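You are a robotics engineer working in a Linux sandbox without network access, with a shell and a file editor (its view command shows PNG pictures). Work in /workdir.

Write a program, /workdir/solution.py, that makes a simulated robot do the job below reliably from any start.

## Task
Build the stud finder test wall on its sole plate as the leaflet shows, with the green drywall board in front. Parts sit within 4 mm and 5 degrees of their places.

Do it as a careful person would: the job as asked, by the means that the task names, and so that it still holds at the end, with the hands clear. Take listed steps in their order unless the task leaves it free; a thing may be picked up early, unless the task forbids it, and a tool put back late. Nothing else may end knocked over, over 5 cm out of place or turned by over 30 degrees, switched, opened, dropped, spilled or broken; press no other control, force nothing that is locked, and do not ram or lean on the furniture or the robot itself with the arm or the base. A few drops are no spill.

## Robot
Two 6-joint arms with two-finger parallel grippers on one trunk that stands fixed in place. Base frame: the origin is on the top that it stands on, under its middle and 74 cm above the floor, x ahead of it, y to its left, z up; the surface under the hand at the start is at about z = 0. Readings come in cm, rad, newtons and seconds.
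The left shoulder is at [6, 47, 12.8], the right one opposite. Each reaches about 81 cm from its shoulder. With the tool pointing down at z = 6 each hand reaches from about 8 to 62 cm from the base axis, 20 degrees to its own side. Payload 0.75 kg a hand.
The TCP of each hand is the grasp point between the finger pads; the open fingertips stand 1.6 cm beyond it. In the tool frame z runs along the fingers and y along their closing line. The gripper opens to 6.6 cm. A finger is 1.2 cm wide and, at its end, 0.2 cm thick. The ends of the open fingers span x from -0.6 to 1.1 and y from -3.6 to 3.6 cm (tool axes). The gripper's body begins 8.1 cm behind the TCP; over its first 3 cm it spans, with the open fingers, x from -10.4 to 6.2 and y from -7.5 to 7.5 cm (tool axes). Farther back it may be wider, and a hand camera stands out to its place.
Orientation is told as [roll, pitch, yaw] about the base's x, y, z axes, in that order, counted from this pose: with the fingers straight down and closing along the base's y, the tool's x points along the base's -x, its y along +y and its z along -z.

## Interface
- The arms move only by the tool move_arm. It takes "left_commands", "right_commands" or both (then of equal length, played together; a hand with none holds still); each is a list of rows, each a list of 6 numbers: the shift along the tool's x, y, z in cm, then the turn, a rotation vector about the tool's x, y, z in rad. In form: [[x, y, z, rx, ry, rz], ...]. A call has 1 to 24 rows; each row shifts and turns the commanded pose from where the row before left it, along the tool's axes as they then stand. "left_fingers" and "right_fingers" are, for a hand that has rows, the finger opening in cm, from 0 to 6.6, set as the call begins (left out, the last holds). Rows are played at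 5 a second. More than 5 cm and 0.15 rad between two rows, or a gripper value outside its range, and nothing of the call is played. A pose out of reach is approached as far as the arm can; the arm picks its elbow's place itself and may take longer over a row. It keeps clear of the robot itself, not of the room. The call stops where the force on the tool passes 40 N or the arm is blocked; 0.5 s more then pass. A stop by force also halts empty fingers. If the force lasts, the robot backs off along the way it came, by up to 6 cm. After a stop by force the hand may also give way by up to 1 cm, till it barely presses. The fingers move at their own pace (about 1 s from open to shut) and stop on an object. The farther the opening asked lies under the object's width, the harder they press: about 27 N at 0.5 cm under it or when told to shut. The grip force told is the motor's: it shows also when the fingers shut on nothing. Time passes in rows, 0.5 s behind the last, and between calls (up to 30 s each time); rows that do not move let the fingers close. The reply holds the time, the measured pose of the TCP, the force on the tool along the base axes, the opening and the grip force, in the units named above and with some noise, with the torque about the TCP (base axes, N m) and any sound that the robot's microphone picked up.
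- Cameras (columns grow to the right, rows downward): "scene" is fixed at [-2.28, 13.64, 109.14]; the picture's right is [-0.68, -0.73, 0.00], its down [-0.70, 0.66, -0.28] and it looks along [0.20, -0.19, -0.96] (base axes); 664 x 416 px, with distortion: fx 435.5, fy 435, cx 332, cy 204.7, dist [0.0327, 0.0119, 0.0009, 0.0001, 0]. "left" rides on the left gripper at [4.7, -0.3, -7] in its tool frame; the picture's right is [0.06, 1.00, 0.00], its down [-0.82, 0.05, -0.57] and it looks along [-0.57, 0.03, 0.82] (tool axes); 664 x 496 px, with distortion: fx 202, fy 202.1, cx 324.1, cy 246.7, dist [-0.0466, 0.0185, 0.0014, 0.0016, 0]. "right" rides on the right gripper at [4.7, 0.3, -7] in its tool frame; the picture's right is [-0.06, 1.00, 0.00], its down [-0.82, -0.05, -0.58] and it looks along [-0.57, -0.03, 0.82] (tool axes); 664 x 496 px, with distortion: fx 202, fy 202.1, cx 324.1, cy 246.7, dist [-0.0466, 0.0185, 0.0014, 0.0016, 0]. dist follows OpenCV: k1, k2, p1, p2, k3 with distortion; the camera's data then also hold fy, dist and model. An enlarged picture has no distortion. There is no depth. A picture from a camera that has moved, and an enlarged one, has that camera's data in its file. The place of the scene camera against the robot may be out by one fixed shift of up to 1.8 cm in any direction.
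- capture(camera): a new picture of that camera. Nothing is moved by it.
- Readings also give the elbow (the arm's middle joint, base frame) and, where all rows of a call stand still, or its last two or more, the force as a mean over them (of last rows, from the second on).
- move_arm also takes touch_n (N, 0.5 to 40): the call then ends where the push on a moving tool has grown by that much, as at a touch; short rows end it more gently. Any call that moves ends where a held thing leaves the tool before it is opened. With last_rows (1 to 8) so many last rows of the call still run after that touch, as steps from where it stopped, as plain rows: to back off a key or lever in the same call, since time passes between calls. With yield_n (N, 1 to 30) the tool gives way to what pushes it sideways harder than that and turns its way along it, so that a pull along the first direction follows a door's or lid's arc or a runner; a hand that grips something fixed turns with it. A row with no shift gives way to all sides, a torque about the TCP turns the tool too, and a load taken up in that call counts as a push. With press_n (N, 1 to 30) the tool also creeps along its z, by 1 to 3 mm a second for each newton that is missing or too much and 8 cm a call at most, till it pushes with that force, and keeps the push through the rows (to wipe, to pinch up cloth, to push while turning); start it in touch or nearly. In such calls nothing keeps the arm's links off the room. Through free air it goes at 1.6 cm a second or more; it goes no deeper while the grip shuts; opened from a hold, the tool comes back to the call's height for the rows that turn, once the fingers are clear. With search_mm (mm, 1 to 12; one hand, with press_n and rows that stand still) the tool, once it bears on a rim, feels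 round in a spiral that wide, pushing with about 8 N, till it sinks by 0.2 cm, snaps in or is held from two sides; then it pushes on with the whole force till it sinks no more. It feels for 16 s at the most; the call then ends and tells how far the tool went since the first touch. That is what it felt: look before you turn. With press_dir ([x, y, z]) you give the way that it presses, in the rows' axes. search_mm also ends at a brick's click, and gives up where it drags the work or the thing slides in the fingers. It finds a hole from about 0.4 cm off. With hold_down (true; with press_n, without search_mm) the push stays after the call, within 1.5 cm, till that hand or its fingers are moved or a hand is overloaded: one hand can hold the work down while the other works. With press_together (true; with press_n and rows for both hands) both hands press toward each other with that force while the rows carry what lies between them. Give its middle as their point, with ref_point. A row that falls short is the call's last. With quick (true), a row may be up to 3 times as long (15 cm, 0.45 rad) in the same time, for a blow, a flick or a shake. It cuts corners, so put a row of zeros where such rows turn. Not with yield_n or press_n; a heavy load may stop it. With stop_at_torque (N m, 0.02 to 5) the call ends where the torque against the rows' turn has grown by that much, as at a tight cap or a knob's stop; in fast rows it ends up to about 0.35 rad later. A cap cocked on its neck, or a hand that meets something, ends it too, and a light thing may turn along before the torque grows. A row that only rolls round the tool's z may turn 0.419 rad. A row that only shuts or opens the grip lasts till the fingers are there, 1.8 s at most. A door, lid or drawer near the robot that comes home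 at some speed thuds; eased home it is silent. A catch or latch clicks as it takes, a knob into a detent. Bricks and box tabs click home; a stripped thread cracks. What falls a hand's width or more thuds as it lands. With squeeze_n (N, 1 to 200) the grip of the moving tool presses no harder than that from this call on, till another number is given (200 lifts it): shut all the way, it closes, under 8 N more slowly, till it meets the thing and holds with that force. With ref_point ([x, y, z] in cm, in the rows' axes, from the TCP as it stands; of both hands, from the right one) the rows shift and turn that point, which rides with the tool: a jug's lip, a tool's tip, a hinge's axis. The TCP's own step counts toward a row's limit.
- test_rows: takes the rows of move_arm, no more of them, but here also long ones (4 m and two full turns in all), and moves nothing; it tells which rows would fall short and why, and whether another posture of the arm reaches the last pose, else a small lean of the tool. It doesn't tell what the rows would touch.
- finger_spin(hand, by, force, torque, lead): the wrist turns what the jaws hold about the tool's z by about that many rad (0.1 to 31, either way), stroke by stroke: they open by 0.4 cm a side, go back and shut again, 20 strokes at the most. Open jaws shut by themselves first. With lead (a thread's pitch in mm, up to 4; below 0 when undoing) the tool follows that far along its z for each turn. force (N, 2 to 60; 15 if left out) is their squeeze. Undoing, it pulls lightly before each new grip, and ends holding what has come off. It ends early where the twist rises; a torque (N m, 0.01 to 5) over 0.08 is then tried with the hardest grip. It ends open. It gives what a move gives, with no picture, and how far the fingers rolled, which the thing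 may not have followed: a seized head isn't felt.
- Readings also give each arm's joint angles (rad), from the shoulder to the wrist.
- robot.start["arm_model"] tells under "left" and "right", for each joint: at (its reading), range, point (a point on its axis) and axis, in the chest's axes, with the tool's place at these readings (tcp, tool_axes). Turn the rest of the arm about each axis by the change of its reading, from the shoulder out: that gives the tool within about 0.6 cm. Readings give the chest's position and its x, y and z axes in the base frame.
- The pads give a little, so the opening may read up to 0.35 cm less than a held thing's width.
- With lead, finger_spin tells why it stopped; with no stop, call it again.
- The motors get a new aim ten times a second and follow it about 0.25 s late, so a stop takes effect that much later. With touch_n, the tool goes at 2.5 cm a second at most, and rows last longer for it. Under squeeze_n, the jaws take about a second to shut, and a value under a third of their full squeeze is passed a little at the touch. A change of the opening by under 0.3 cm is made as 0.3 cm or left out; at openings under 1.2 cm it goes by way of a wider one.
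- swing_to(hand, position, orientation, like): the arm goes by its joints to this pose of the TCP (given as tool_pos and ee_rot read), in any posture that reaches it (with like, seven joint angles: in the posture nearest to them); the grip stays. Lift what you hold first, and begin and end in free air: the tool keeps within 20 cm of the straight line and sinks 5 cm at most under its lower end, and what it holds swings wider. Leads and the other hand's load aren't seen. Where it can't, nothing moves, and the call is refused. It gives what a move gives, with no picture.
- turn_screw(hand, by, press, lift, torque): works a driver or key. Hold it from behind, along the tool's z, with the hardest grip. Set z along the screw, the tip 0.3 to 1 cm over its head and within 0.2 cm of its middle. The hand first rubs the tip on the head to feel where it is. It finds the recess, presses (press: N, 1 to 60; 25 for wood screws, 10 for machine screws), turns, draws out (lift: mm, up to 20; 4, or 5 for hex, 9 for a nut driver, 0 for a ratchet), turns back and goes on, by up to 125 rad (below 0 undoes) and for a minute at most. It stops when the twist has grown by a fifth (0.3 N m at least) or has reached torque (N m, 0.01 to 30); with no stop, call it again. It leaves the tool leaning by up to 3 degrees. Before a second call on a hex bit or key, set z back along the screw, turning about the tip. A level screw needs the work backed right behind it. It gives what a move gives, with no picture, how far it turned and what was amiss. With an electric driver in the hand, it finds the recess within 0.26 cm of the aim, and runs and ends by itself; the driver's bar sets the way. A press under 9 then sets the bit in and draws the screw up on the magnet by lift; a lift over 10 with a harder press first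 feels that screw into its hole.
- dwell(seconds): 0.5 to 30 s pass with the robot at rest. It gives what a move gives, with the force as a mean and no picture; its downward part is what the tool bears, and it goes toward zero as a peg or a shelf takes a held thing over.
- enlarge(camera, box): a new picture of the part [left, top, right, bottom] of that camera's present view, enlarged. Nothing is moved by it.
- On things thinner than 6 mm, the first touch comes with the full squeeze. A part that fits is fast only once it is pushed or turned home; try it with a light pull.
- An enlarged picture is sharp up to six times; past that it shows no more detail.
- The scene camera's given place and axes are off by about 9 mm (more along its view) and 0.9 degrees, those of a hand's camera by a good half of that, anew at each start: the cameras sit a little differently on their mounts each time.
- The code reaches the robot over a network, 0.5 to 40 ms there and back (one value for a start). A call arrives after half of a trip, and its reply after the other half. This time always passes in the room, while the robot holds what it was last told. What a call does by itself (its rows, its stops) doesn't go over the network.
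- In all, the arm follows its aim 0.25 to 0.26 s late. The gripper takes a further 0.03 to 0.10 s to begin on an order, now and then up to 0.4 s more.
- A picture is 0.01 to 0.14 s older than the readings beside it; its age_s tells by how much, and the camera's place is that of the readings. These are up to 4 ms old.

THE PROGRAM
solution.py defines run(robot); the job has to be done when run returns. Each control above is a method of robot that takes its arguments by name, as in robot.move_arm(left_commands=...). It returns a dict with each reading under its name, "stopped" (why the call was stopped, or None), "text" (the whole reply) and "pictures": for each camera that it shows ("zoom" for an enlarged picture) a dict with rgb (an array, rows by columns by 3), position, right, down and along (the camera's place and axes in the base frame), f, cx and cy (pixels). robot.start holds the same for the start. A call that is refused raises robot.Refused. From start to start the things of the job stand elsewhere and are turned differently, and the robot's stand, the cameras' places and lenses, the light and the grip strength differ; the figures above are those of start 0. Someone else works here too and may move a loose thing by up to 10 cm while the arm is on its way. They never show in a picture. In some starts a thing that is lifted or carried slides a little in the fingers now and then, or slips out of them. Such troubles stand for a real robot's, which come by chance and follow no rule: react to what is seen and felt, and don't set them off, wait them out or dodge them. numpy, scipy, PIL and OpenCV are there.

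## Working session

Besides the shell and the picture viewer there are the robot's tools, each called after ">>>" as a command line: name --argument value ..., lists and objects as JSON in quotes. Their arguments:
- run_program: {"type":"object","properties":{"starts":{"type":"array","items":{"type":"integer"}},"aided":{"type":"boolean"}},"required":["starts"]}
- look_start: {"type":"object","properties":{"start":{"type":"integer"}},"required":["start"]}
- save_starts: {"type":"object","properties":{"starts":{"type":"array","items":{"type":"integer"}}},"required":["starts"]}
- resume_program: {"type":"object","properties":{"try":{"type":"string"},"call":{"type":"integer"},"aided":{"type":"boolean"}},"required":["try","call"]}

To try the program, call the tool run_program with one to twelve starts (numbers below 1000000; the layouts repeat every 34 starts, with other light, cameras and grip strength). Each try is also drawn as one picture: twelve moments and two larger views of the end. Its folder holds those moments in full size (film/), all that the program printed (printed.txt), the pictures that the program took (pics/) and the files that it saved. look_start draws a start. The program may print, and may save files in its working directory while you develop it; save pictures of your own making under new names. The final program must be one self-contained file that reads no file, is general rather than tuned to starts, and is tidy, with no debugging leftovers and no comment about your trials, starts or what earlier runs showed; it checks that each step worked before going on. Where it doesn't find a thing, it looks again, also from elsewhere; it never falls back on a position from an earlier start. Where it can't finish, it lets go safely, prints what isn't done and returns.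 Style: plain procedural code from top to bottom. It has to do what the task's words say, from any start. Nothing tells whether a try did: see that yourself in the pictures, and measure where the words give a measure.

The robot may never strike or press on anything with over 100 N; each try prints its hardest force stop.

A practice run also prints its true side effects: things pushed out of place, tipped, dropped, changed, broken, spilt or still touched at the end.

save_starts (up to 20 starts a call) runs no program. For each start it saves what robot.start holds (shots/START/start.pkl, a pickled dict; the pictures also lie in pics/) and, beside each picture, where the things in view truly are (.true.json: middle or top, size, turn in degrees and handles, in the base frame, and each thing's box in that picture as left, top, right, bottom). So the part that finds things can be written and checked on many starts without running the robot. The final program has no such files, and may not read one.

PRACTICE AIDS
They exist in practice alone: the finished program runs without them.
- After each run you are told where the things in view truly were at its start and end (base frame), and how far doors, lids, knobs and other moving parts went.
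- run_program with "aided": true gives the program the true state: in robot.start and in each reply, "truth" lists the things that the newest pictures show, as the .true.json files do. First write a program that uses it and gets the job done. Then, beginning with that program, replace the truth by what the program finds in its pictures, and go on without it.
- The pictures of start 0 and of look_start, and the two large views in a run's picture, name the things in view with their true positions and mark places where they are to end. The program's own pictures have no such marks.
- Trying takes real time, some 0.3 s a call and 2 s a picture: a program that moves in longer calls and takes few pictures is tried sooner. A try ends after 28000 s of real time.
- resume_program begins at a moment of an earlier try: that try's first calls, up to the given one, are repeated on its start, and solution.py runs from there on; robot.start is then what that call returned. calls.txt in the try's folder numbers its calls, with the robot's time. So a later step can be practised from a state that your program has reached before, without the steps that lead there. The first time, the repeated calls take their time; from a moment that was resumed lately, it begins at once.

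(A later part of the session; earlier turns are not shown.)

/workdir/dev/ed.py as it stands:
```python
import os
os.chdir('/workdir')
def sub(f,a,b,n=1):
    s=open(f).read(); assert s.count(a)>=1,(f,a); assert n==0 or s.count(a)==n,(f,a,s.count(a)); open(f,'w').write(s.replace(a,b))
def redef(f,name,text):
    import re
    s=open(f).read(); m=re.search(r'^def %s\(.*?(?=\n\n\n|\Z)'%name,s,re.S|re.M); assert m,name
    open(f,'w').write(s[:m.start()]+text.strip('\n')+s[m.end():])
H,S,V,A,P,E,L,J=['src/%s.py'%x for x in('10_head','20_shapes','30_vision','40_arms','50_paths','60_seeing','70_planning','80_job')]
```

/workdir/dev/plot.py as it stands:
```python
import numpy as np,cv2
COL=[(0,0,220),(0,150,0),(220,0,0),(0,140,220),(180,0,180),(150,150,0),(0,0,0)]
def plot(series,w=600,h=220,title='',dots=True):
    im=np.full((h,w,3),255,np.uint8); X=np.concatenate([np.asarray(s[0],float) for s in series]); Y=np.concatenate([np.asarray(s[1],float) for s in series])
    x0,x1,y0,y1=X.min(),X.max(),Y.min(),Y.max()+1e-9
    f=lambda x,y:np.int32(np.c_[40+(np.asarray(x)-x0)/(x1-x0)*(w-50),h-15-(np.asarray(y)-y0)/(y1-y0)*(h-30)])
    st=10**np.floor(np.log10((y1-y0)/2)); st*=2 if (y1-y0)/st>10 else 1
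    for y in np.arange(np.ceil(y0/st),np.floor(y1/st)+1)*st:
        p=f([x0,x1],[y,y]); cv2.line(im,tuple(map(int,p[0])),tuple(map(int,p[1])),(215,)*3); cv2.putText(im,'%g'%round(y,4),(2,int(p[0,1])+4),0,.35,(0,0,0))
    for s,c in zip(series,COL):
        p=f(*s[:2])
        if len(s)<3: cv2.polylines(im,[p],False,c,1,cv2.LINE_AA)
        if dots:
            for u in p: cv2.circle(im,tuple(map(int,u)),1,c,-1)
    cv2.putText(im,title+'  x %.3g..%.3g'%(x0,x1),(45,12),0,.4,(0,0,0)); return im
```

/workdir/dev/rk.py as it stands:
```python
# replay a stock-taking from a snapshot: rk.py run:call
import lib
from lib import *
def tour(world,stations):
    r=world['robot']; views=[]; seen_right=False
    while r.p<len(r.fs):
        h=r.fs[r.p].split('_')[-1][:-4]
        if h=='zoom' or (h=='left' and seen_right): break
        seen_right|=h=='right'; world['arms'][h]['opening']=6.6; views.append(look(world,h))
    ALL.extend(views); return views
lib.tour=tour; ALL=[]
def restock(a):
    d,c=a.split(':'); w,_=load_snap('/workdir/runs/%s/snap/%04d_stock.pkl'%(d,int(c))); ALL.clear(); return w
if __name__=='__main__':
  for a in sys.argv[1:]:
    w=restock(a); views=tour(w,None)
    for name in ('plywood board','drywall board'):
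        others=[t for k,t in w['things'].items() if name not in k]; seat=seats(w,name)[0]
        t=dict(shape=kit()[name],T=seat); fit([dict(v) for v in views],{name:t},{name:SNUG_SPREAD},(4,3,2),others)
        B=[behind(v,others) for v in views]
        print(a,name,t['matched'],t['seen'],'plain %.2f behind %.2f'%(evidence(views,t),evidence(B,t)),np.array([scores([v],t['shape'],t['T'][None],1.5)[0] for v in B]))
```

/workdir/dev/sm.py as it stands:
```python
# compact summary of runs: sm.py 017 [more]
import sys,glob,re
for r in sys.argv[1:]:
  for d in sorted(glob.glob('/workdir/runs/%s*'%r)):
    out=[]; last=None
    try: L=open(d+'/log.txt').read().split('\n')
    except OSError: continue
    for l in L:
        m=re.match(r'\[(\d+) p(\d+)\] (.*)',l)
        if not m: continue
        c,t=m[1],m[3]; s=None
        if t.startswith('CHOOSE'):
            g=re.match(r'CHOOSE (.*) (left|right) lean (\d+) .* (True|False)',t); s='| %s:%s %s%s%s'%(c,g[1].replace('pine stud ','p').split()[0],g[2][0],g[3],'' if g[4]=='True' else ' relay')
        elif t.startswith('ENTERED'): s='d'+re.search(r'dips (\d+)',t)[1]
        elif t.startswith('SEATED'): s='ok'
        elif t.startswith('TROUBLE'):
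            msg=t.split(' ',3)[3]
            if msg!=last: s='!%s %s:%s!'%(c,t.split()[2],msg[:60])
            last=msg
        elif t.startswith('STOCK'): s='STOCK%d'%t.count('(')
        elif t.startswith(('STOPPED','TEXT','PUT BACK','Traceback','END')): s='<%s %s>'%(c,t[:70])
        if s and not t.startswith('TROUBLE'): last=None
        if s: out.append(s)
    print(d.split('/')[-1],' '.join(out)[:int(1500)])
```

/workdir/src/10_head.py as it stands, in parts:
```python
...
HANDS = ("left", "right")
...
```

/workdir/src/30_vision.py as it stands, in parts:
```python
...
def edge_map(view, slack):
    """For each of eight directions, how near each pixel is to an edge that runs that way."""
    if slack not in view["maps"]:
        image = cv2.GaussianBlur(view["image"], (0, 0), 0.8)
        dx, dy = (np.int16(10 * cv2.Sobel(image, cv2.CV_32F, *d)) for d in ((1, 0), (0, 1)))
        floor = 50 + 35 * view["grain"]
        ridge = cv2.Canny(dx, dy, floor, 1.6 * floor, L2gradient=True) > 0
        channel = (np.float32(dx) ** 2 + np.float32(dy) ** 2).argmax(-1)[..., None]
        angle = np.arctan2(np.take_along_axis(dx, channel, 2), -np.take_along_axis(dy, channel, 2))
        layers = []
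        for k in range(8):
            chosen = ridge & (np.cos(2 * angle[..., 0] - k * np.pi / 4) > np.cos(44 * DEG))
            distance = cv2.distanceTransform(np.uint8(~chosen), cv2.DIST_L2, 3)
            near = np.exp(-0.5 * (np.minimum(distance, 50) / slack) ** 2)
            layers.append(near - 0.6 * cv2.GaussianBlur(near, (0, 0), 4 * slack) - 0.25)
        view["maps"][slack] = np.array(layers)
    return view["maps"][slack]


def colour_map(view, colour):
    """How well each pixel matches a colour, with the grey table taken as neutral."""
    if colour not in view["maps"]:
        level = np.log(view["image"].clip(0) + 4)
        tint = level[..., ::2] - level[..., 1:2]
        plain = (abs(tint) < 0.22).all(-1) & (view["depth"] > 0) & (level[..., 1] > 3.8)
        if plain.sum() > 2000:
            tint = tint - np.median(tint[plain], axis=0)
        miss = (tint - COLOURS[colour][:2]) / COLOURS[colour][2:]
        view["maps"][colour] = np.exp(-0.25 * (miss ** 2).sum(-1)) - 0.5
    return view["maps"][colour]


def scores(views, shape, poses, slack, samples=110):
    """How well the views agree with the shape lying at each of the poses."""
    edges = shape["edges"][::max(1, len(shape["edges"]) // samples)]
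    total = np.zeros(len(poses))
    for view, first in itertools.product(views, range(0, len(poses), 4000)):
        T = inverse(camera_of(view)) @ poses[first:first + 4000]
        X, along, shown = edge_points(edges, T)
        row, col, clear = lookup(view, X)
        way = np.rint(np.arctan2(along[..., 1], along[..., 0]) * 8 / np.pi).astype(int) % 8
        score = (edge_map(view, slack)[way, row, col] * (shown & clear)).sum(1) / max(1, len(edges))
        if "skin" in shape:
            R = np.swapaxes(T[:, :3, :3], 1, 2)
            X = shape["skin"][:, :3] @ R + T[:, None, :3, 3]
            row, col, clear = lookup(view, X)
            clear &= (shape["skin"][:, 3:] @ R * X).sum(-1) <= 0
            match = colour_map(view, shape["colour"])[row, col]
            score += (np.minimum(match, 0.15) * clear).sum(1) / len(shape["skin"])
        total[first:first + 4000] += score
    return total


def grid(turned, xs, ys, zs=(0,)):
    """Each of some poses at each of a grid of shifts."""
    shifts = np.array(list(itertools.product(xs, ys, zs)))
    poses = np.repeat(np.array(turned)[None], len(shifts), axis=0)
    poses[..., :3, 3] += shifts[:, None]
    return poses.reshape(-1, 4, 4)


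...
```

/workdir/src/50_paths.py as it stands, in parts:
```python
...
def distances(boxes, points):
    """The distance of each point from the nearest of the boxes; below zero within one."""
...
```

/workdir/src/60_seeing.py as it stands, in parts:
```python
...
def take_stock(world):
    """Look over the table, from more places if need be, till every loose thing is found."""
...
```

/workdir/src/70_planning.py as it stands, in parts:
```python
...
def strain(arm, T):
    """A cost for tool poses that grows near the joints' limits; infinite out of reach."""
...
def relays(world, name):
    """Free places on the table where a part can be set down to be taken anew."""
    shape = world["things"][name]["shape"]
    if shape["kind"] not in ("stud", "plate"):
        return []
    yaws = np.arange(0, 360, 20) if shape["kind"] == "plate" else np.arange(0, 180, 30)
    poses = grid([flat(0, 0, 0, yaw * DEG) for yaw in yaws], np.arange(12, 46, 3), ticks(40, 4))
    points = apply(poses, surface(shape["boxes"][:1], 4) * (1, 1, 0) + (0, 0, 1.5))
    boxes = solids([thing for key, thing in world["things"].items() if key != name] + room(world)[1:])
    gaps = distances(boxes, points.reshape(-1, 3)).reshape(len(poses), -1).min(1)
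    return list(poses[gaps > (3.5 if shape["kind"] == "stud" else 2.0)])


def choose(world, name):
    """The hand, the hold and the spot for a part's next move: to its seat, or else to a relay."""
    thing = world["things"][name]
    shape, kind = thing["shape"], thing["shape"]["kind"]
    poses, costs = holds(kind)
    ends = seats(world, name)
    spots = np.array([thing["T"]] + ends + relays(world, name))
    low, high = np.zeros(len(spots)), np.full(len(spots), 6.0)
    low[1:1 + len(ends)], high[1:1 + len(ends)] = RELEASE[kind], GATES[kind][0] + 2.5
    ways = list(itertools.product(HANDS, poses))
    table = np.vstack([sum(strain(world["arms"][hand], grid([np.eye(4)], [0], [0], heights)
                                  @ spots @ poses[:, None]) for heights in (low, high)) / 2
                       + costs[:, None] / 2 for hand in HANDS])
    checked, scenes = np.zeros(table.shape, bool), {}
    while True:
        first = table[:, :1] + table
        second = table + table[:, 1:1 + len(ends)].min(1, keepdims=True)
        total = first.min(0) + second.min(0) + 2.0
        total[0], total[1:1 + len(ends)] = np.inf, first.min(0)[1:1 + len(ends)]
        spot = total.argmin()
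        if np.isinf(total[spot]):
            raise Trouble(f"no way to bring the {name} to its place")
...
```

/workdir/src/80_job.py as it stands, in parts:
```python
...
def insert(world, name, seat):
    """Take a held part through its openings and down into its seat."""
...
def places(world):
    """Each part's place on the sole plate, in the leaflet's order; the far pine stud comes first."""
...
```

>>> run_program --starts '[7,12,16,0,3,11]' --aided true

```text
start 7: the program ran to its end; ended at 874 s after 378 calls; force stops 0; side effects: none; picture: runs/017_start7/film.png
truly, at the start (base frame, cm): pine stud middle [20.8, 33.4, 6.7], turned -89.0 degrees; steel stud middle [30.0, 56.8, 6.7], turned -80.0 degrees; pine stud middle [32.9, 43.0, 6.7], turned 18.0 degrees; top plate middle [20.8, 50.2, 0.9], turned -77.0 degrees; copper pipe middle [15.3, 0.7, 8.5], turned -74.0 degrees; white pipe middle [17.1, -5.6, 8.5], turned -74.0 degrees; blue conduit middle [18.9, -11.8, 8.5], turned -74.0 degrees; drywall board middle [30.3, -19.7, 7.3], turned -92.0 degrees; plywood board middle [36.3, -19.9, 7.3], turned -92.0 degrees; pipe block middle [17.1, -5.6, 1.5], turned -74.0 degrees; board stand middle [33.3, -19.8, 1.3], turned -92.0 degrees; test wall leaflet middle [54.1, 23.8, 13.3], turned -87.0 degrees; sanding block middle [67.0, -13.0, 1.5], turned -98.0 degrees
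truly, at the end (base frame, cm): pine stud middle [31.0, 6.2, 7.9], turned -90.0 degrees; steel stud middle [31.0, 17.0, 7.9], turned -90.0 degrees; pine stud middle [31.0, 27.8, 7.9], turned -90.0 degrees; top plate middle [20.8, 50.2, 0.9], turned -77.0 degrees; copper pipe middle [15.3, 0.7, 8.5], turned -74.0 degrees; white pipe middle [17.1, -5.6, 8.5], turned -74.0 degrees; blue conduit middle [18.9, -11.8, 8.5], turned -74.0 degrees; drywall board middle [30.3, -19.7, 7.3], turned -92.0 degrees; plywood board middle [36.3, -19.9, 7.3], turned -92.0 degrees; board stand middle [33.3, -19.8, 1.3], turned -92.0 degrees
Stopped: the left arm was stopped: out of reach
Not in place: top plate, drywall board, plywood board, copper pipe, blue conduit, white pipe

start 12: the program ran to its end; ended at 1605 s after 847 calls; force stops 0; side effects: none; picture: runs/017_start12/film.png
truly, at the start (base frame, cm): pine stud middle [34.6, 51.0, 6.7], turned -100.0 degrees; steel stud middle [43.1, 48.8, 6.7], turned -150.0 degrees; pine stud middle [21.2, 30.0, 6.7], turned -47.0 degrees; top plate middle [20.0, 52.2, 0.9], turned -85.0 degrees; copper pipe middle [22.4, -11.3, 8.5], turned -118.0 degrees; white pipe middle [19.3, -17.0, 8.5], turned -118.0 degrees; blue conduit middle [16.3, -22.7, 8.5], turned -118.0 degrees; drywall board middle [39.9, -8.8, 7.3], turned -122.0 degrees; plywood board middle [45.0, -12.0, 7.3], turned -122.0 degrees; board stand middle [42.4, -10.4, 1.3], turned -122.0 degrees; pipe block middle [19.3, -17.0, 1.5], turned -118.0 degrees; test wall leaflet middle [59.9, 31.8, 13.3], turned -98.0 degrees; sanding block middle [67.0, -13.0, 1.5], turned -98.0 degrees
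truly, at the end (base frame, cm): pine stud middle [31.0, 27.8, 7.9], turned -90.0 degrees; steel stud middle [31.0, 17.0, 7.9], turned 90.0 degrees; pine stud middle [31.0, 6.2, 7.9], turned -90.0 degrees; top plate middle [31.1, 17.0, 13.4], turned -90.0 degrees; copper pipe middle [31.0, 22.5, 9.1], turned -92.0 degrees; white pipe middle [31.1, 13.3, 9.1], turned -90.0 degrees; blue conduit middle [31.1, 9.7, 9.1], turned -173.0 degrees; drywall board middle [27.8, 17.1, 7.7], turned -90.0 degrees; plywood board middle [34.2, 17.0, 7.7], turned -90.0 degrees; pipe block middle [19.3, -16.9, 1.5], turned -118.0 degrees; test wall leaflet middle [59.9, 31.8, 13.3], turned -98.0 degrees
The wall is built.

start 16: the program did not end by itself; ended at 49 s after 31 calls; force stops 0; side effects: none; picture: runs/017_start16/film.png
truly, at the start (base frame, cm): pine stud middle [28.5, 34.5, 6.7], turned -58.0 degrees; steel stud middle [33.8, 27.4, 6.7], turned -115.0 degrees; pine stud middle [35.6, 13.0, 6.7], turned -129.0 degrees; top plate middle [5.5, 22.4, 0.9], turned -55.0 degrees; copper pipe middle [7.2, -11.2, 8.5], turned -77.0 degrees; white pipe middle [8.7, -17.5, 8.5], turned -77.0 degrees; blue conduit middle [10.2, -23.8, 8.5], turned -77.0 degrees; drywall board middle [37.2, -32.4, 7.3], turned -88.0 degrees; plywood board middle [43.2, -32.2, 7.3], turned -88.0 degrees; test wall leaflet middle [56.3, 18.9, 13.3], turned -88.0 degrees; board stand middle [40.2, -32.3, 1.3], turned -88.0 degrees; pipe block middle [8.7, -17.5, 1.5], turned -77.0 degrees; sanding block middle [62.0, -28.0, 1.5], turned -98.0 degrees
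truly, at the end (base frame, cm): pine stud middle [28.5, 34.5, 6.7], turned -58.0 degrees; steel stud middle [33.8, 27.4, 6.7], turned -115.0 degrees; pine stud middle [35.6, 13.0, 6.7], turned -129.0 degrees; top plate middle [5.5, 22.4, 0.9], turned -55.0 degrees; copper pipe middle [7.2, -11.2, 8.5], turned -77.0 degrees; white pipe middle [8.7, -17.5, 8.5], turned -77.0 degrees; blue conduit middle [10.2, -23.8, 8.5], turned -77.0 degrees; drywall board middle [37.2, -32.4, 7.3], turned -88.0 degrees; plywood board middle [43.2, -32.2, 7.3], turned -88.0 degrees; board stand middle [40.2, -32.3, 1.3], turned -88.0 degrees; pipe block middle [8.7, -17.5, 1.5], turned -77.0 degrees

start 0: the program ran to its end; ended at 1283 s after 602 calls; force stops 0; side effects: none; picture: runs/017_start0/film.png
truly, at the start (base frame, cm): pine stud middle [20.7, 16.9, 6.7], turned -128.0 degrees; steel stud middle [37.3, 32.7, 6.7], turned -95.0 degrees; pine stud middle [42.8, 10.5, 6.7], turned -111.0 degrees; top plate middle [11.1, 22.5, 0.9], turned 105.0 degrees; copper pipe middle [12.1, -23.0, 8.5], turned -51.0 degrees; white pipe middle [16.1, -28.1, 8.5], turned -51.0 degrees; blue conduit middle [20.2, -33.2, 8.5], turned -51.0 degrees; drywall board middle [43.9, -34.0, 7.3], turned -104.0 degrees; plywood board middle [49.7, -35.4, 7.3], turned -104.0 degrees; board stand middle [46.8, -34.7, 1.3], turned -104.0 degrees; pipe block middle [16.1, -28.1, 1.5], turned -51.0 degrees; test wall leaflet middle [58.1, 6.8, 13.3], turned -89.0 degrees; sanding block middle [67.0, -33.0, 1.5], turned -98.0 degrees; parts bin middle [63.0, -59.0, 6.3], turned -86.0 degrees
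truly, at the end (base frame, cm): pine stud middle [31.0, -13.8, 7.9], turned -90.0 degrees; steel stud middle [31.0, -3.0, 7.9], turned -90.0 degrees; pine stud middle [31.0, 7.8, 7.9], turned -90.0 degrees; top plate middle [31.0, -3.0, 13.4], turned -90.0 degrees; copper pipe middle [18.7, -20.2, 2.7], turned -69.0 degrees; white pipe middle [16.0, -28.1, 8.5], turned -51.0 degrees; blue conduit middle [20.1, -33.1, 8.5], turned -51.0 degrees; drywall board middle [43.9, -34.0, 7.3], turned -104.0 degrees; plywood board middle [49.7, -35.4, 7.3], turned -104.0 degrees; pipe block middle [16.0, -28.1, 1.5], turned -51.0 degrees; board stand middle [46.8, -34.7, 1.3], turned -104.0 degrees
Stopped: no way to bring the copper pipe to its place
Not in place: top plate, drywall board, plywood board, copper pipe, blue conduit, white pipe

start 3: the program ran to its end; ended at 1071 s after 544 calls; force stops 0; side effects: none; picture: runs/017_start3/film.png
truly, at the start (base frame, cm): pine stud middle [31.4, 29.0, 6.7], turned -97.0 degrees; steel stud middle [30.6, 36.3, 6.7], turned 68.0 degrees; pine stud middle [32.6, 18.5, 6.7], turned -134.0 degrees; top plate middle [18.2, 24.8, 0.9], turned -62.0 degrees; copper pipe middle [15.6, -21.8, 8.5], turned -68.0 degrees; white pipe middle [18.1, -27.8, 8.5], turned -68.0 degrees; blue conduit middle [20.5, -33.8, 8.5], turned -68.0 degrees; drywall board middle [32.7, -37.7, 7.3], turned -102.0 degrees; plywood board middle [38.6, -38.9, 7.3], turned -102.0 degrees; test wall leaflet middle [48.8, 5.7, 13.3], turned -83.0 degrees; board stand middle [35.6, -38.3, 1.3], turned -102.0 degrees; pipe block middle [18.1, -27.8, 1.5], turned -68.0 degrees; sanding block middle [67.0, -33.0, 1.5], turned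 -98.0 degrees
truly, at the end (base frame, cm): pine stud middle [31.0, 7.8, 7.9], turned -90.0 degrees; steel stud middle [31.0, -3.0, 7.9], turned 90.0 degrees; pine stud middle [31.0, -13.8, 7.9], turned 90.0 degrees; top plate middle [31.0, -3.0, 13.4], turned -90.0 degrees; copper pipe middle [31.0, 2.3, 9.1], turned -116.0 degrees; white pipe middle [31.0, -6.9, 9.1], turned -79.0 degrees; blue conduit middle [31.0, -10.3, 9.1], turned -28.0 degrees; drywall board middle [27.8, -3.0, 7.7], turned -90.0 degrees; plywood board middle [34.2, -2.9, 7.7], turned -90.0 degrees; pipe block middle [17.9, -27.9, 1.5], turned -68.0 degrees; board stand middle [35.4, -38.3, 1.3], turned -102.0 degrees
The wall is built.

start 11: the program ran to its end; ended at 2130 s after 888 calls; force stops 2, the hardest at 43 N; side effects: none; picture: runs/017_start11/film.png
truly, at the start (base frame, cm): pine stud middle [42.1, 4.9, 6.7], turned -95.0 degrees; steel stud middle [40.1, 13.4, 6.7], turned -163.0 degrees; pine stud middle [34.4, 10.3, 6.7], turned -172.0 degrees; top plate middle [19.7, 20.7, 0.9], turned -74.0 degrees; copper pipe middle [26.5, -40.3, 8.5], turned -87.0 degrees; white pipe middle [26.8, -46.8, 8.5], turned -87.0 degrees; blue conduit middle [27.2, -53.3, 8.5], turned -87.0 degrees; drywall board middle [38.4, -40.2, 7.3], turned -83.0 degrees; plywood board middle [44.3, -39.5, 7.3], turned -83.0 degrees; pipe block middle [26.8, -46.8, 1.5], turned -87.0 degrees; board stand middle [41.4, -39.9, 1.3], turned -83.0 degrees; sanding block middle [67.0, -43.0, 1.5], turned -98.0 degrees
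truly, at the end (base frame, cm): pine stud middle [31.0, -23.8, 7.9], turned 90.0 degrees; steel stud middle [31.0, -13.0, 7.9], turned 90.0 degrees; pine stud middle [31.0, -2.2, 7.9], turned 90.0 degrees; top plate middle [30.9, -13.0, 13.4], turned -90.0 degrees; copper pipe middle [31.0, -7.5, 9.1], turned -38.0 degrees; white pipe middle [30.9, -16.7, 9.1], turned -49.0 degrees; blue conduit middle [30.9, -20.5, 9.1], turned -2.0 degrees; drywall board middle [38.4, -40.2, 7.3], turned -83.0 degrees; plywood board middle [34.2, -13.8, 8.7], turned -90.0 degrees; pipe block middle [26.9, -46.7, 1.5], turned -86.0 degrees; board stand middle [41.4, -39.9, 1.3], turned -83.0 degrees
Stopped: the plywood board is nowhere to be seen
Not in place: drywall board, plywood board
```

```bash
cd /workdir; python dev/sm.py 017; tail -5 runs/017_start16/printed.txt; tail -3 runs/017_start16/log.txt | cut -c1-300; tail -3 runs/017_start16/calls.txt; ls runs/017_start16
```

```text
017_start0 STOCK10 | 32:p1 r36 d1 ok | 85:p2 l10 d1 ok | 129:steel l20 d4 ok | 188:top l12 d1 ok | 230:copper r28 d1 !407 steer:the right arm cannot reach! <409 PUT BACK copper pipe> !414 watch:the copper pipe is not where it should be! STOCK6 !482 choose:no way to bring the copper pipe to its place! STOCK6 !502 choose:no way to bring the copper pipe to its place! STOCK6 !522 choose:no way to bring the copper pipe to its place! STOCK6 !542 choose:no way to bring the copper pipe to its place! STOCK6 !562 choose:no way to bring the copper pipe to its place! STOCK6 !582 choose:no way to bring the copper pipe to its place! STOCK6 !602 choose:no way to bring the copper pipe to its place! <602 END t=1717>
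017_start11 STOCK10 | 30:p2 r36 d1 ok | 73:p1 l20 d1 ok | 123:steel l10 relay | 153:steel r0 d1 ok | 195:top r36 d1 ok | 238:copper r20 d4 d1 ok | 308:white r10 d1 d1 ok | 386:blue r10 d1 d1 ok | 454:plywood r0 d18 | 559:plywood r0 !561 sight:the plywood board is no longer where it was! !561 play:move_arm was refused: 6.61 is not a number from 0 to 6.6! STOCK2 STOCK3 | 668:plywood r0 <677 STOPPED move_arm stopped in row 7 (right hand): the force on the tool > !677 play:the right arm was stopped: stopped in row 7 (right hand): th! STOCK3 | 734:plywood r0 !742 sight:the plywood board is no longer where it was! STOCK3 | 766:plywood r0 <777 STOPPED move_arm stopped in row 7 (right hand): the force on the tool > !777 play:the right arm was stopped: stopped in row 7 (right hand): th! STOCK2 STOCK2 !887 fit_part:the plywood board is nowhere to be seen! <887 END t=2666>
017_start12 STOCK10 | 32:p1 l0 d1 ok | 76:p2 l0 d1 ok | 116:steel l0 d1 ok | 160:top l12 d1 ok | 210:copper l28 d1 d1 ok | 301:white l36 d8 d1 ok | 453:blue r44 d6 d1 ok | 586:plywood r44 d1 | 645:plywood l0 d1 ok | 689:drywall r36 <704 STOPPED move_arm stopped in row 6 (right hand): the held thing left th> !704 play:the right arm was stopped: stopped in row 6 (right hand): th! <704 PUT BACK drywall board> !705 play:the drywall board slipped out of the fingers! STOCK2 | 731:drywall r36 d2 | 797:drywall l0 d1 ok <847 END t=1984>
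017_start3 STOCK10 | 31:p2 l36 d5 ok | 92:p1 l0 d4 ok | 143:steel l20 d2 ok | 189:top l20 d1 ok | 228:copper r28 d1 d1 ok | 302:white r20 d1 d1 ok | 374:blue r10 d1 d1 ok | 441:plywood r10 d1 ok | 487:drywall r0 d5 ok <544 END t=1398>
017_start7 STOCK10 | 32:p2 l0 d1 ok | 71:p1 l0 d1 ok | 115:steel l0 d1 ok | 153:top l36 <158 TEXT left hand out of reach, approached as far as the arm can: row 14 > !158 play:the left arm was stopped: out of reach! STOCK7 | 184:top l36 <189 TEXT left hand out of reach, approached as far as the arm can: row 14 > !189 play:the left arm was stopped: out of reach! STOCK7 | 215:top l36 <220 TEXT left hand out of reach, approached as far as the arm can: row 13 > !220 play:the left arm was stopped: out of reach! STOCK7 | 246:top l36 <251 TEXT left hand out of reach, approached as far as the arm can: row 15 > !251 play:the left arm was stopped: out of reach! STOCK7 | 277:top l36 <282 TEXT left hand out of reach, approached as far as the arm can: row 14 > !282 play:the left arm was stopped: out of reach! STOCK7 | 308:top l36 <313 TEXT left hand out of reach, approached as far as the arm can: row 16 > !313 play:the left arm was stopped: out of reach! STOCK7 | 339:top l36 <344 TEXT left hand out of reach, approached as far as the arm can: row 14 > !344 play:the left arm was stopped: out of reach! STOCK7 | 370:top l36 <375 TEXT left hand out of reach, approached as far as the arm can: row 14 > !375 play:the left arm was stopped: out of reach! <378 END t=1010>
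29 46.4 s capture
30 48.8 s move_arm
31 48.8 s capture
calls.txt
film
film.png
pics
printed.txt
snap
solution.pytail: cannot open 'runs/017_start16/log.txt' for reading: No such file or directory
```

```bash
cd /workdir && wc -c runs/017_start16/printed.txt; cat runs/017_start16/printed.txt | tail -20; ls -la --time-style=full-iso runs/017_start16/snap runs/017_start16/pics | cut -c24-120 | head -40; cat runs/017_start16/calls.txt | tr '\n' ';'; free -m; cat dev/st2.py
```

```text
0 runs/017_start16/printed.txt


t   4096 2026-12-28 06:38:39.480839586 +0000 .
t   4096 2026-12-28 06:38:43.944839800 +0000 ..
t    272 1970-01-01 00:00:00.000000000 +0000 000_left.json
t 434569 1970-01-01 00:00:00.000000000 +0000 000_left.png
t    275 1970-01-01 00:00:00.000000000 +0000 000_right.json
t 362597 1970-01-01 00:00:00.000000000 +0000 000_right.png
t    274 1970-01-01 00:00:00.000000000 +0000 000_scene.json
t 419467 1970-01-01 00:00:00.000000000 +0000 000_scene.png
t    273 1970-01-01 00:00:00.000000000 +0000 005_left.json
t 428215 1970-01-01 00:00:00.000000000 +0000 005_left.png
t    273 1970-01-01 00:00:00.000000000 +0000 010_right.json
t 386138 1970-01-01 00:00:00.000000000 +0000 010_right.png
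t    273 1970-01-01 00:00:00.000000000 +0000 013_left.json
t 463235 1970-01-01 00:00:00.000000000 +0000 013_left.png
t    274 1970-01-01 00:00:00.000000000 +0000 016_left.json
t 449971 1970-01-01 00:00:00.000000000 +0000 016_left.png
t    272 1970-01-01 00:00:00.000000000 +0000 019_left.json
t 435468 1970-01-01 00:00:00.000000000 +0000 019_left.png
t    274 1970-01-01 00:00:00.000000000 +0000 021_left.json
t 421603 1970-01-01 00:00:00.000000000 +0000 021_left.png
t    274 1970-01-01 00:00:00.000000000 +0000 024_left.json
t 431450 1970-01-01 00:00:00.000000000 +0000 024_left.png
t    272 1970-01-01 00:00:00.000000000 +0000 027_right.json
t 384139 1970-01-01 00:00:00.000000000 +0000 027_right.png
t    273 1970-01-01 00:00:00.000000000 +0000 031_right.json
t 387058 1970-01-01 00:00:00.000000000 +0000 031_right.png
t    273 1970-01-01 00:00:00.000000000 +0000 033_right.json
t 385917 1970-01-01 00:00:00.000000000 +0000 033_right.png
t    275 1970-01-01 00:00:00.000000000 +0000 036_right.json
t 362782 1970-01-01 00:00:00.000000000 +0000 036_right.png
t    273 1970-01-01 00:00:00.000000000 +0000 038_right.json
t 384057 1970-01-01 00:00:00.000000000 +0000 038_right.png



t  4096 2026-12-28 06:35:48.912831432 +0000 .
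t  4096 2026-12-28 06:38:43.944839800 +0000 ..
t 12020 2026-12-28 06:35:48.919102925 +0000 0008_stock.pkl
1 1.0 s swing_to;2 6.1 s move_arm;3 8.3 s move_arm;4 8.3 s capture;5 9.5 s swing_to;6 13.4 s move_arm;7 15.6 s move_arm;8 15.6 s capture;9 19.0 s move_arm;10 19.0 s capture;11 20.9 s move_arm;12 23.4 s move_arm;13 23.5 s capture;14 26.1 s move_arm;15 26.1 s capture;16 29.5 s move_arm;17 29.5 s capture;18 31.9 s move_arm;19 31.9 s capture;20 34.4 s move_arm;21 36.4 s move_arm;22 36.4 s capture;23 38.4 s move_arm;24 40.3 s move_arm;25 40.3 s capture;26 42.9 s move_arm;27 43.0 s capture;28 46.4 s move_arm;29 46.4 s capture;30 48.8 s move_arm;31 48.8 s capture;               total        used        free      shared  buff/cache   available
Mem:            3984         333        3484          13         392        3651
Swap:              0           0           0
from lib import *
from plot import plot
L=pickle.load(open('/workdir/runs/013_start2/step.pkl','rb')); ims=[]
T0=links('left',L[0][2])[2]; foot=apply(inverse(T0),T0[:3,3]-(0,0,14)); az=L[0][2][0]; R=turn(0,0,az)
for j in range(5):
    for k in (j,10+j):
        F=np.array([apply(links('left',l[2])[2],foot) for l in L if l[0]==k])@R; A=np.array([apply(links('left',l[1])[2],foot) for l in L if l[0]==k])@R; n=np.arange(len(F)); F=(F-F[0])*10; A=(A-A[0])*10
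        ims.append(plot([(n,F[:,i]) for i in range(3)],w=700 if k<10 else 400,h=190,title='joint %d  red radial, green tang, blue z (mm)'%j))
cv2.imwrite('/tmp/m1.png',np.vstack([np.hstack(ims[i:i+2]) for i in range(0,10,2)]))
```

```bash
cd /workdir && cat > dev/mem.py <<'X'
import resource,rk,lib
from rk import *
w=restock('017_start16:8'); lib.park=lambda *a:None; t=time.time(); lib.take_stock(w); print(list(w['things']),time.time()-t,resource.getrusage(0).ru_maxrss/1e3)
w['places']=places(w); t=time.time(); choose(w,'top plate'); print(time.time()-t,resource.getrusage(0).ru_maxrss/1e3)
X
cd dev; python mem.py; cd ..; python - <<'X'
import sys; sys.path.insert(0,'dev')
from ed import *
sub(V,'view["maps"][slack] = np.array(layers)','view["maps"][slack] = np.float16(layers)')
sub(V,'view["maps"][colour] = np.exp(-0.25 * (miss ** 2).sum(-1)) - 0.5','view["maps"][colour] = np.float16(np.exp(-0.25 * (miss ** 2).sum(-1)) - 0.5)')
sub(V,'''        score = (edge_map(view, slack)[way, row, col] * (shown & clear)).sum(1) / max(1, len(edges))
''','''        match = np.float32(edge_map(view, slack)[way, row, col])
        score = (match * (shown & clear)).sum(1) / max(1, len(edges))
''')
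sub(V,'match = colour_map(view, shape["colour"])[row, col]','match = np.float32(colour_map(view, shape["colour"])[row, col])')
sub(L,'''    gaps = distances(boxes, points.reshape(-1, 3)).reshape(len(poses), -1).min(1)
''','''    gaps = np.array([distances(boxes, outline).min() for outline in points])
''')
sub(L,'''    table = np.vstack([sum(strain(world["arms"][hand], grid([np.eye(4)], [0], [0], heights)
                                  @ spots @ poses[:, None]) for heights in (low, high)) / 2
                       + costs[:, None] / 2 for hand in HANDS])
''','''    reaches = np.array([grid([np.eye(4)], [0], [0], heights) @ spots for heights in (low, high)])
    table = np.array([strain(world["arms"][hand], reaches @ hold).mean(0) for hand, hold in ways])
    table += np.tile(costs, 2)[:, None] / 2
''')
X
cd dev; python mem.py; cd ..; grep TEXT runs/017_start7/log.txt | head -3; grep -A6 "^\[153" runs/017_start7/log.txt | cut -c1-200
```

```text
['sole plate', 'leaflet', 'top plate', 'drywall board', 'drywall board holder', 'plywood board', 'plywood board holder', 'pine stud 1', 'pine stud 2', 'copper pipe', 'copper pipe holder', 'blue conduit', 'blue conduit holder', 'white pipe', 'white pipe holder', 'steel stud'] 52.35489344596863 811.152
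1.428173542022705 1451.076
['sole plate', 'leaflet', 'top plate', 'drywall board', 'drywall board holder', 'plywood board', 'plywood board holder', 'pine stud 1', 'pine stud 2', 'copper pipe', 'copper pipe holder', 'blue conduit', 'blue conduit holder', 'white pipe', 'white pipe holder', 'steel stud'] 53.87074518203735 493.68
0.6525673866271973 493.68
[158 p53] TEXT left hand out of reach, approached as far as the arm can: row 14 (row 14: the arm would meet the robot's body; short by 0.6 cm and 0.0 rad)
[189 p64] TEXT left hand out of reach, approached as far as the arm can: row 14 (row 14: the arm would meet the robot's body; short by 0.6 cm and 0.0 rad)
[220 p75] TEXT left hand out of reach, approached as far as the arm can: row 13 (row 13: the arm would meet the robot's body; short by 0.4 cm and 0.0 rad)
[153 p52] SEATED steel stud foot [-0.02 -0.01  0.  ] lean [-0.21 -0.17] yaw -0.1 | true [31.  17.   7.9] est-true [ 0.36  0.15 -0.05] tilt 0
[153 p52] CHOOSE top plate left lean 36 pad [-6.    0.    1.15] to [31.39 17.1  12.5 ] True t=577
[156 p53]  sight moved [ 0.08  0.1  -0.02] m 141/141 | true [20.8 50.2  0.9] est-true [ 1.06  0.39 -0.03] tilt 0
[158 p53] TEXT left hand out of reach, approached as far as the arm can: row 14 (row 14: the arm would meet the robot's body; short by 0.6 cm and 0.0 rad)
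[158 p53] TROUBLE in play the left arm was stopped: out of reach
[158 p53] TROUBLE in pick the left arm was stopped: out of reach
[184 p63] STOCK {'leaflet': (54.8, 23.1, 1.1, 0.0), 'top plate': (21.9, 50.4, 0.9, 0.0), 'drywall board': (30.0, -19.6, 7.3, 0.0), 'plywood board': (36.0, -19.8, 7.3, 0.0), 'copper pipe': (15.4, 1.1, 
[184 p63] CHOOSE top plate left lean 36 pad [-6.    0.    1.15] to [31.39 17.1  12.5 ] True t=633
```

```bash
cd /workdir && awk -F'[][ ]' '$2>=230 && $2<=425' runs/017_start0/log.txt | sed 's/| true.*est-true/| e-t/' | cut -c1-175 | awk 'NR<32 || NR>(N-26)' N=$(awk -F'[][ ]' '$2>=230 && $2<=425' runs/017_start0/log.txt | wc -l)
```

```text
[230 p68] SEATED top plate foot [-0.04 -0.02  0.  ] lean [0.03 0.05] yaw -0.2 | e-t [-0.14 -0.99  0.  ] tilt 0
[230 p68] CHOOSE copper pipe right lean 28 pad [ 0.   0.  13.8] to [30.91  1.37  1.2 ] True t=714
[233 p69]  sight moved [-0.19 -0.04  0.07] m 65/84 | e-t [-0.15 -0.7  -0.  ] tilt 0
[236 p70]  sight moved [ 0.01 -0.02 -0.02] m 64/84 | e-t [-0.18 -0.72 -0.01] tilt 0
[240 p71]  sight moved [-0.04 -0.01  0.03] m 63/84 | e-t [-0.14 -0.64 -0.01] tilt 0
[244 p71] PICK opening 1.48
[247 p72]  watch*1 foot [ 0.39 -0.74 17.07] lean [-0.75  0.15] m 75/81 sole 40/40 dgrip [ 0.11  0.01 -0.07] [ 0.3  0.5 -0.2] | e-t [-0.01 -1.01  0.07] tilt 1
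[250 p72]  post left eye-work [-20.44 -11.31  25.39]
[252 p74]  watch*2 foot [ 0.19  0.15 14.86] lean [-0.95  0.41] m 117/140 sole 230/233 dgrip [ 0.01 -0.   -0.01] [ 0.  -0.1  0. ] | e-t [-0.08 -0.99  0.05] tilt 1
[253 p74]  steer 14.20 (1) foot [ 0.    0.08 14.15] lean [ 0.11 -0.05] Fz 5
[255 p76]  watch 2 foot [-0.    0.04 14.17] lean [ 0.09 -0.09] m 98/109 sole 98/98 dgrip [-0.01  0.    0.01] [0.  0.1 0. ] | e-t [-0.06 -1.04  0.07] tilt 0
[259 p76]  steer 13.60 (3) foot [-0.05 -0.03 13.59] lean [-0.65  0.14] Fz -6
[261 p78]  watch 2 foot [-0.11 -0.05 13.62] lean [-0.56  0.13] m 99/109 sole 107/107 dgrip [ 0.01 -0.    0.02] [-0. -0.  0.] | e-t [-0.02 -0.95  0.02] tilt 1
[272 p78]  steer 13.60 (10) foot [-0.02 -0.02 13.36] lean [-0.61  0.43] Fz -2
[273 p78]  dip 12.55 (1) foot [ 0.15 -0.08 12.01] lean [-2.04  1.13] Fz -5
[275 p80]  watch 2 foot [ 0.09 -0.09 12.03] lean [-2.11  1.06] m 77/81 sole 130/133 dgrip [-0.02  0.01  0.02] [ 0.   0.1 -0. ] | e-t [-0.03 -0.93  0.02] tilt 2
[275 p80] ENTERED copper pipe 13.1 dips 1 pics 8
[277 p80]  steer 3.50 (2) foot [-0.    0.09  3.29] lean [-0.26  0.27] Fz 0
[281 p80]  post left eye-work [-17.35  11.67  18.89]
[283 p82]  watch*2 foot [ 0.32 -0.07  3.43] lean [-0.82  0.74] m 83/99 sole 220/240 dgrip [ 0.05 -0.02 -0.01] [-0.1  0.8  0. ] | e-t [-0.16 -1.04  0.03] tilt 0
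[284 p82]  steer 3.10 (1) foot [-0.02  0.16  2.94] lean [-0.06  0.  ] Fz 1
[286 p84]  watch 2 foot [-0.04  0.13  2.86] lean [ 0.22 -0.11] m 53/55 sole 184/208 dgrip [ 0.1  -0.01  0.04] [-0.1 -0.2  0. ] | e-t [-0.17 -1.13 -0.14] tilt 1
[288 p84]  steer 2.50 (1) foot [-0.08  0.06  2.5 ] lean [0.14 0.05] Fz -2
[289 p84]  dip 1.45 (1) foot [-0.12  0.01  1.86] lean [-0.46  0.32] Fz -0
[290 p84]  dip 1.56 (1) foot [-0.18  0.06  1.88] lean [-0.52  0.06] Fz 2
[291 p84]  dip 2.55 (1) foot [-0.19 -0.13  2.09] lean [-0.34  0.25] Fz -2
[292 p84]  dip 2.55 (1) foot [-0.4  -0.04  2.59] lean [ 0.29 -0.04] Fz -1
[294 p86]  watch 2 foot [ 0.66 -0.76  3.88] lean [-4.04  2.78] m 30/43 sole 175/211 dgrip [-0.55 -0.06 -1.06] [-0.4  5.3  0.2] | e-t [-0.47 -1.63  1.15] tilt 1
[309 p86]  steer 2.50 (14) foot [-0.22  0.03  2.98] lean [ 1.23 -0.46] Fz 12
[311 p88]  watch 2 foot [-0.71  0.21  3.42] lean [ 4.04 -1.63] m 29/39 sole 164/197 dgrip [-0.09  0.   -0.45] [-0.5 -2.9  0.3] | e-t [-0.41 -1.48  1.39] tilt 5
[326 p88]  steer 2.50 (14) foot [-0.34  0.21  3.27] lean [ 1.35 -0.78] Fz 14
[327 p88]  dip 1.43 (1) foot [-0.63  0.45  3.24] lean [ 1.5  -0.99] Fz 18
[329 p90]  watch 2 foot [-0.62  0.2   3.24] lean [-0.28  0.99] m 38/45 sole 172/194 dgrip [-0.3   0.06  0.35] [-0.7  2.6  0.5] | e-t [-0.25 -1.18  1.24] tilt 3
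[344 p90]  steer 2.50 (14) foot [-0.3   0.18  3.08] lean [ 0.78 -0.35] Fz 12
[345 p90]  dip 1.41 (1) foot [-0.78  0.5   3.06] lean [ 1.25 -0.87] Fz 17
[347 p92]  watch 2 foot [-0.48  0.2   2.82] lean [0.35 0.13] m 41/52 sole 172/194 dgrip [0.28 0.   0.16] [-0.4  1.4  0.3] | e-t [-0.26 -1.31  0.82] tilt 3
[350 p92]  steer 2.50 (2) foot [-0.08  0.06  2.75] lean [-0.12  0.33] Fz 10
[351 p92]  dip 1.39 (1) foot [-0.41  0.23  2.72] lean [0.04 0.07] Fz 15
[353 p94]  watch 2 foot [-0.51  0.24  3.01] lean [-0.37  0.51] m 37/46 sole 171/195 dgrip [-0.29 -0.01 -0.04] [-0.1  0.5  0.1] | e-t [-0.17 -1.17  1.01] tilt 3
[368 p94]  steer 2.51 (14) foot [-0.14  0.12  2.88] lean [ 0.52 -0.48] Fz 10
[369 p94]  dip 1.37 (1) foot [-0.61  0.33  2.87] lean [ 1.06 -0.7 ] Fz 16
[371 p96]  watch 2 foot [-0.29  0.18  2.88] lean [-2.13  0.96] m 42/54 sole 165/200 dgrip [-0.31 -0.01  0.23] [ 0.1  3.6 -0.2] | e-t [-0.08 -1.05  0.88] tilt 4
[386 p96]  steer 2.52 (14) foot [-0.18  0.11  2.78] lean [ 0.41 -0.47] Fz 10
[387 p96]  dip 1.35 (1) foot [-0.45  0.33  2.78] lean [ 0.61 -0.69] Fz 16
[389 p98]  watch 2 foot [-1.    0.72  2.16] lean [ 3.34 -2.45] m 47/54 sole 179/198 dgrip [0.27 0.02 0.24] [ 0.  -3.9  0.1] | e-t [ 0.09 -0.8   0.35] tilt 6
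[404 p98]  steer 2.89 (14) foot [0.16 0.3  2.87] lean [-3.5  -0.61] Fz -1
[406 p100]  watch 2 foot [-0.02  0.61  3.8 ] lean [-10.13  -0.97] m 21/42 sole 178/211 dgrip [-4.51  0.39 -3.03] [ 0.5 -1.6 -0.3] | e-t [-0.01 -0.12  3.16] tilt 6
[407 p100] TROUBLE in steer the right arm cannot reach
[407 p100] TROUBLE in enter the right arm cannot reach
[409 p100] ROUTE right [ 1.09 54.59 32.    0.02  0.59 -0.09] [ 1.11 56.14 35.34 -0.05  0.6  -0.03] [ 1.11  0.33  0.91 -0.03  1.32  0.04] [nan nan nan nan nan nan] gaps 4.30230
[409 p100] PUT BACK copper pipe
[414 p101] TROUBLE in watch the copper pipe is not where it should be
[424 p101]  steer 2.39 (8) foot [ 24.59 -18.84   2.86] lean [ 1.73 -0.77] Fz 16
[425 p101]  steer 0.89 (1) foot [ 24.45 -18.72   1.54] lean [ 1.68 -0.49] Fz 18
```

```bash
cd /workdir/dev && python rw.py 017_start0 284 292
```

```text
   trial 53 55 669.5 [-0.04  0.13  2.86] [ 0.22 -0.11]
0.4s
{'sole plate': (184, 208), 'top plate': (296, 318), 'pine stud 1': (44, 47), 'pine stud 2': (72, 86), 'copper pipe': (53, 55), 'steel stud': (57, 65)}
   trial 38 42 545.5 [-0.3  -0.14  2.58] [ 0.31 -0.01]
   trial 33 42 550.5 [ 0.51 -0.66  3.09] [-3.66  2.45]
   trial 33 53 555.5 [ 1.02 -0.98  2.74] [-5.54  3.67]
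   trial 30 43 576.5 [ 0.66 -0.76  3.88] [-4.04  2.78]
2.8s
{'sole plate': (175, 211), 'top plate': (277, 313), 'pine stud 1': (38, 44), 'pine stud 2': (70, 80), 'copper pipe': (30, 43), 'steel stud': (44, 58)}
```

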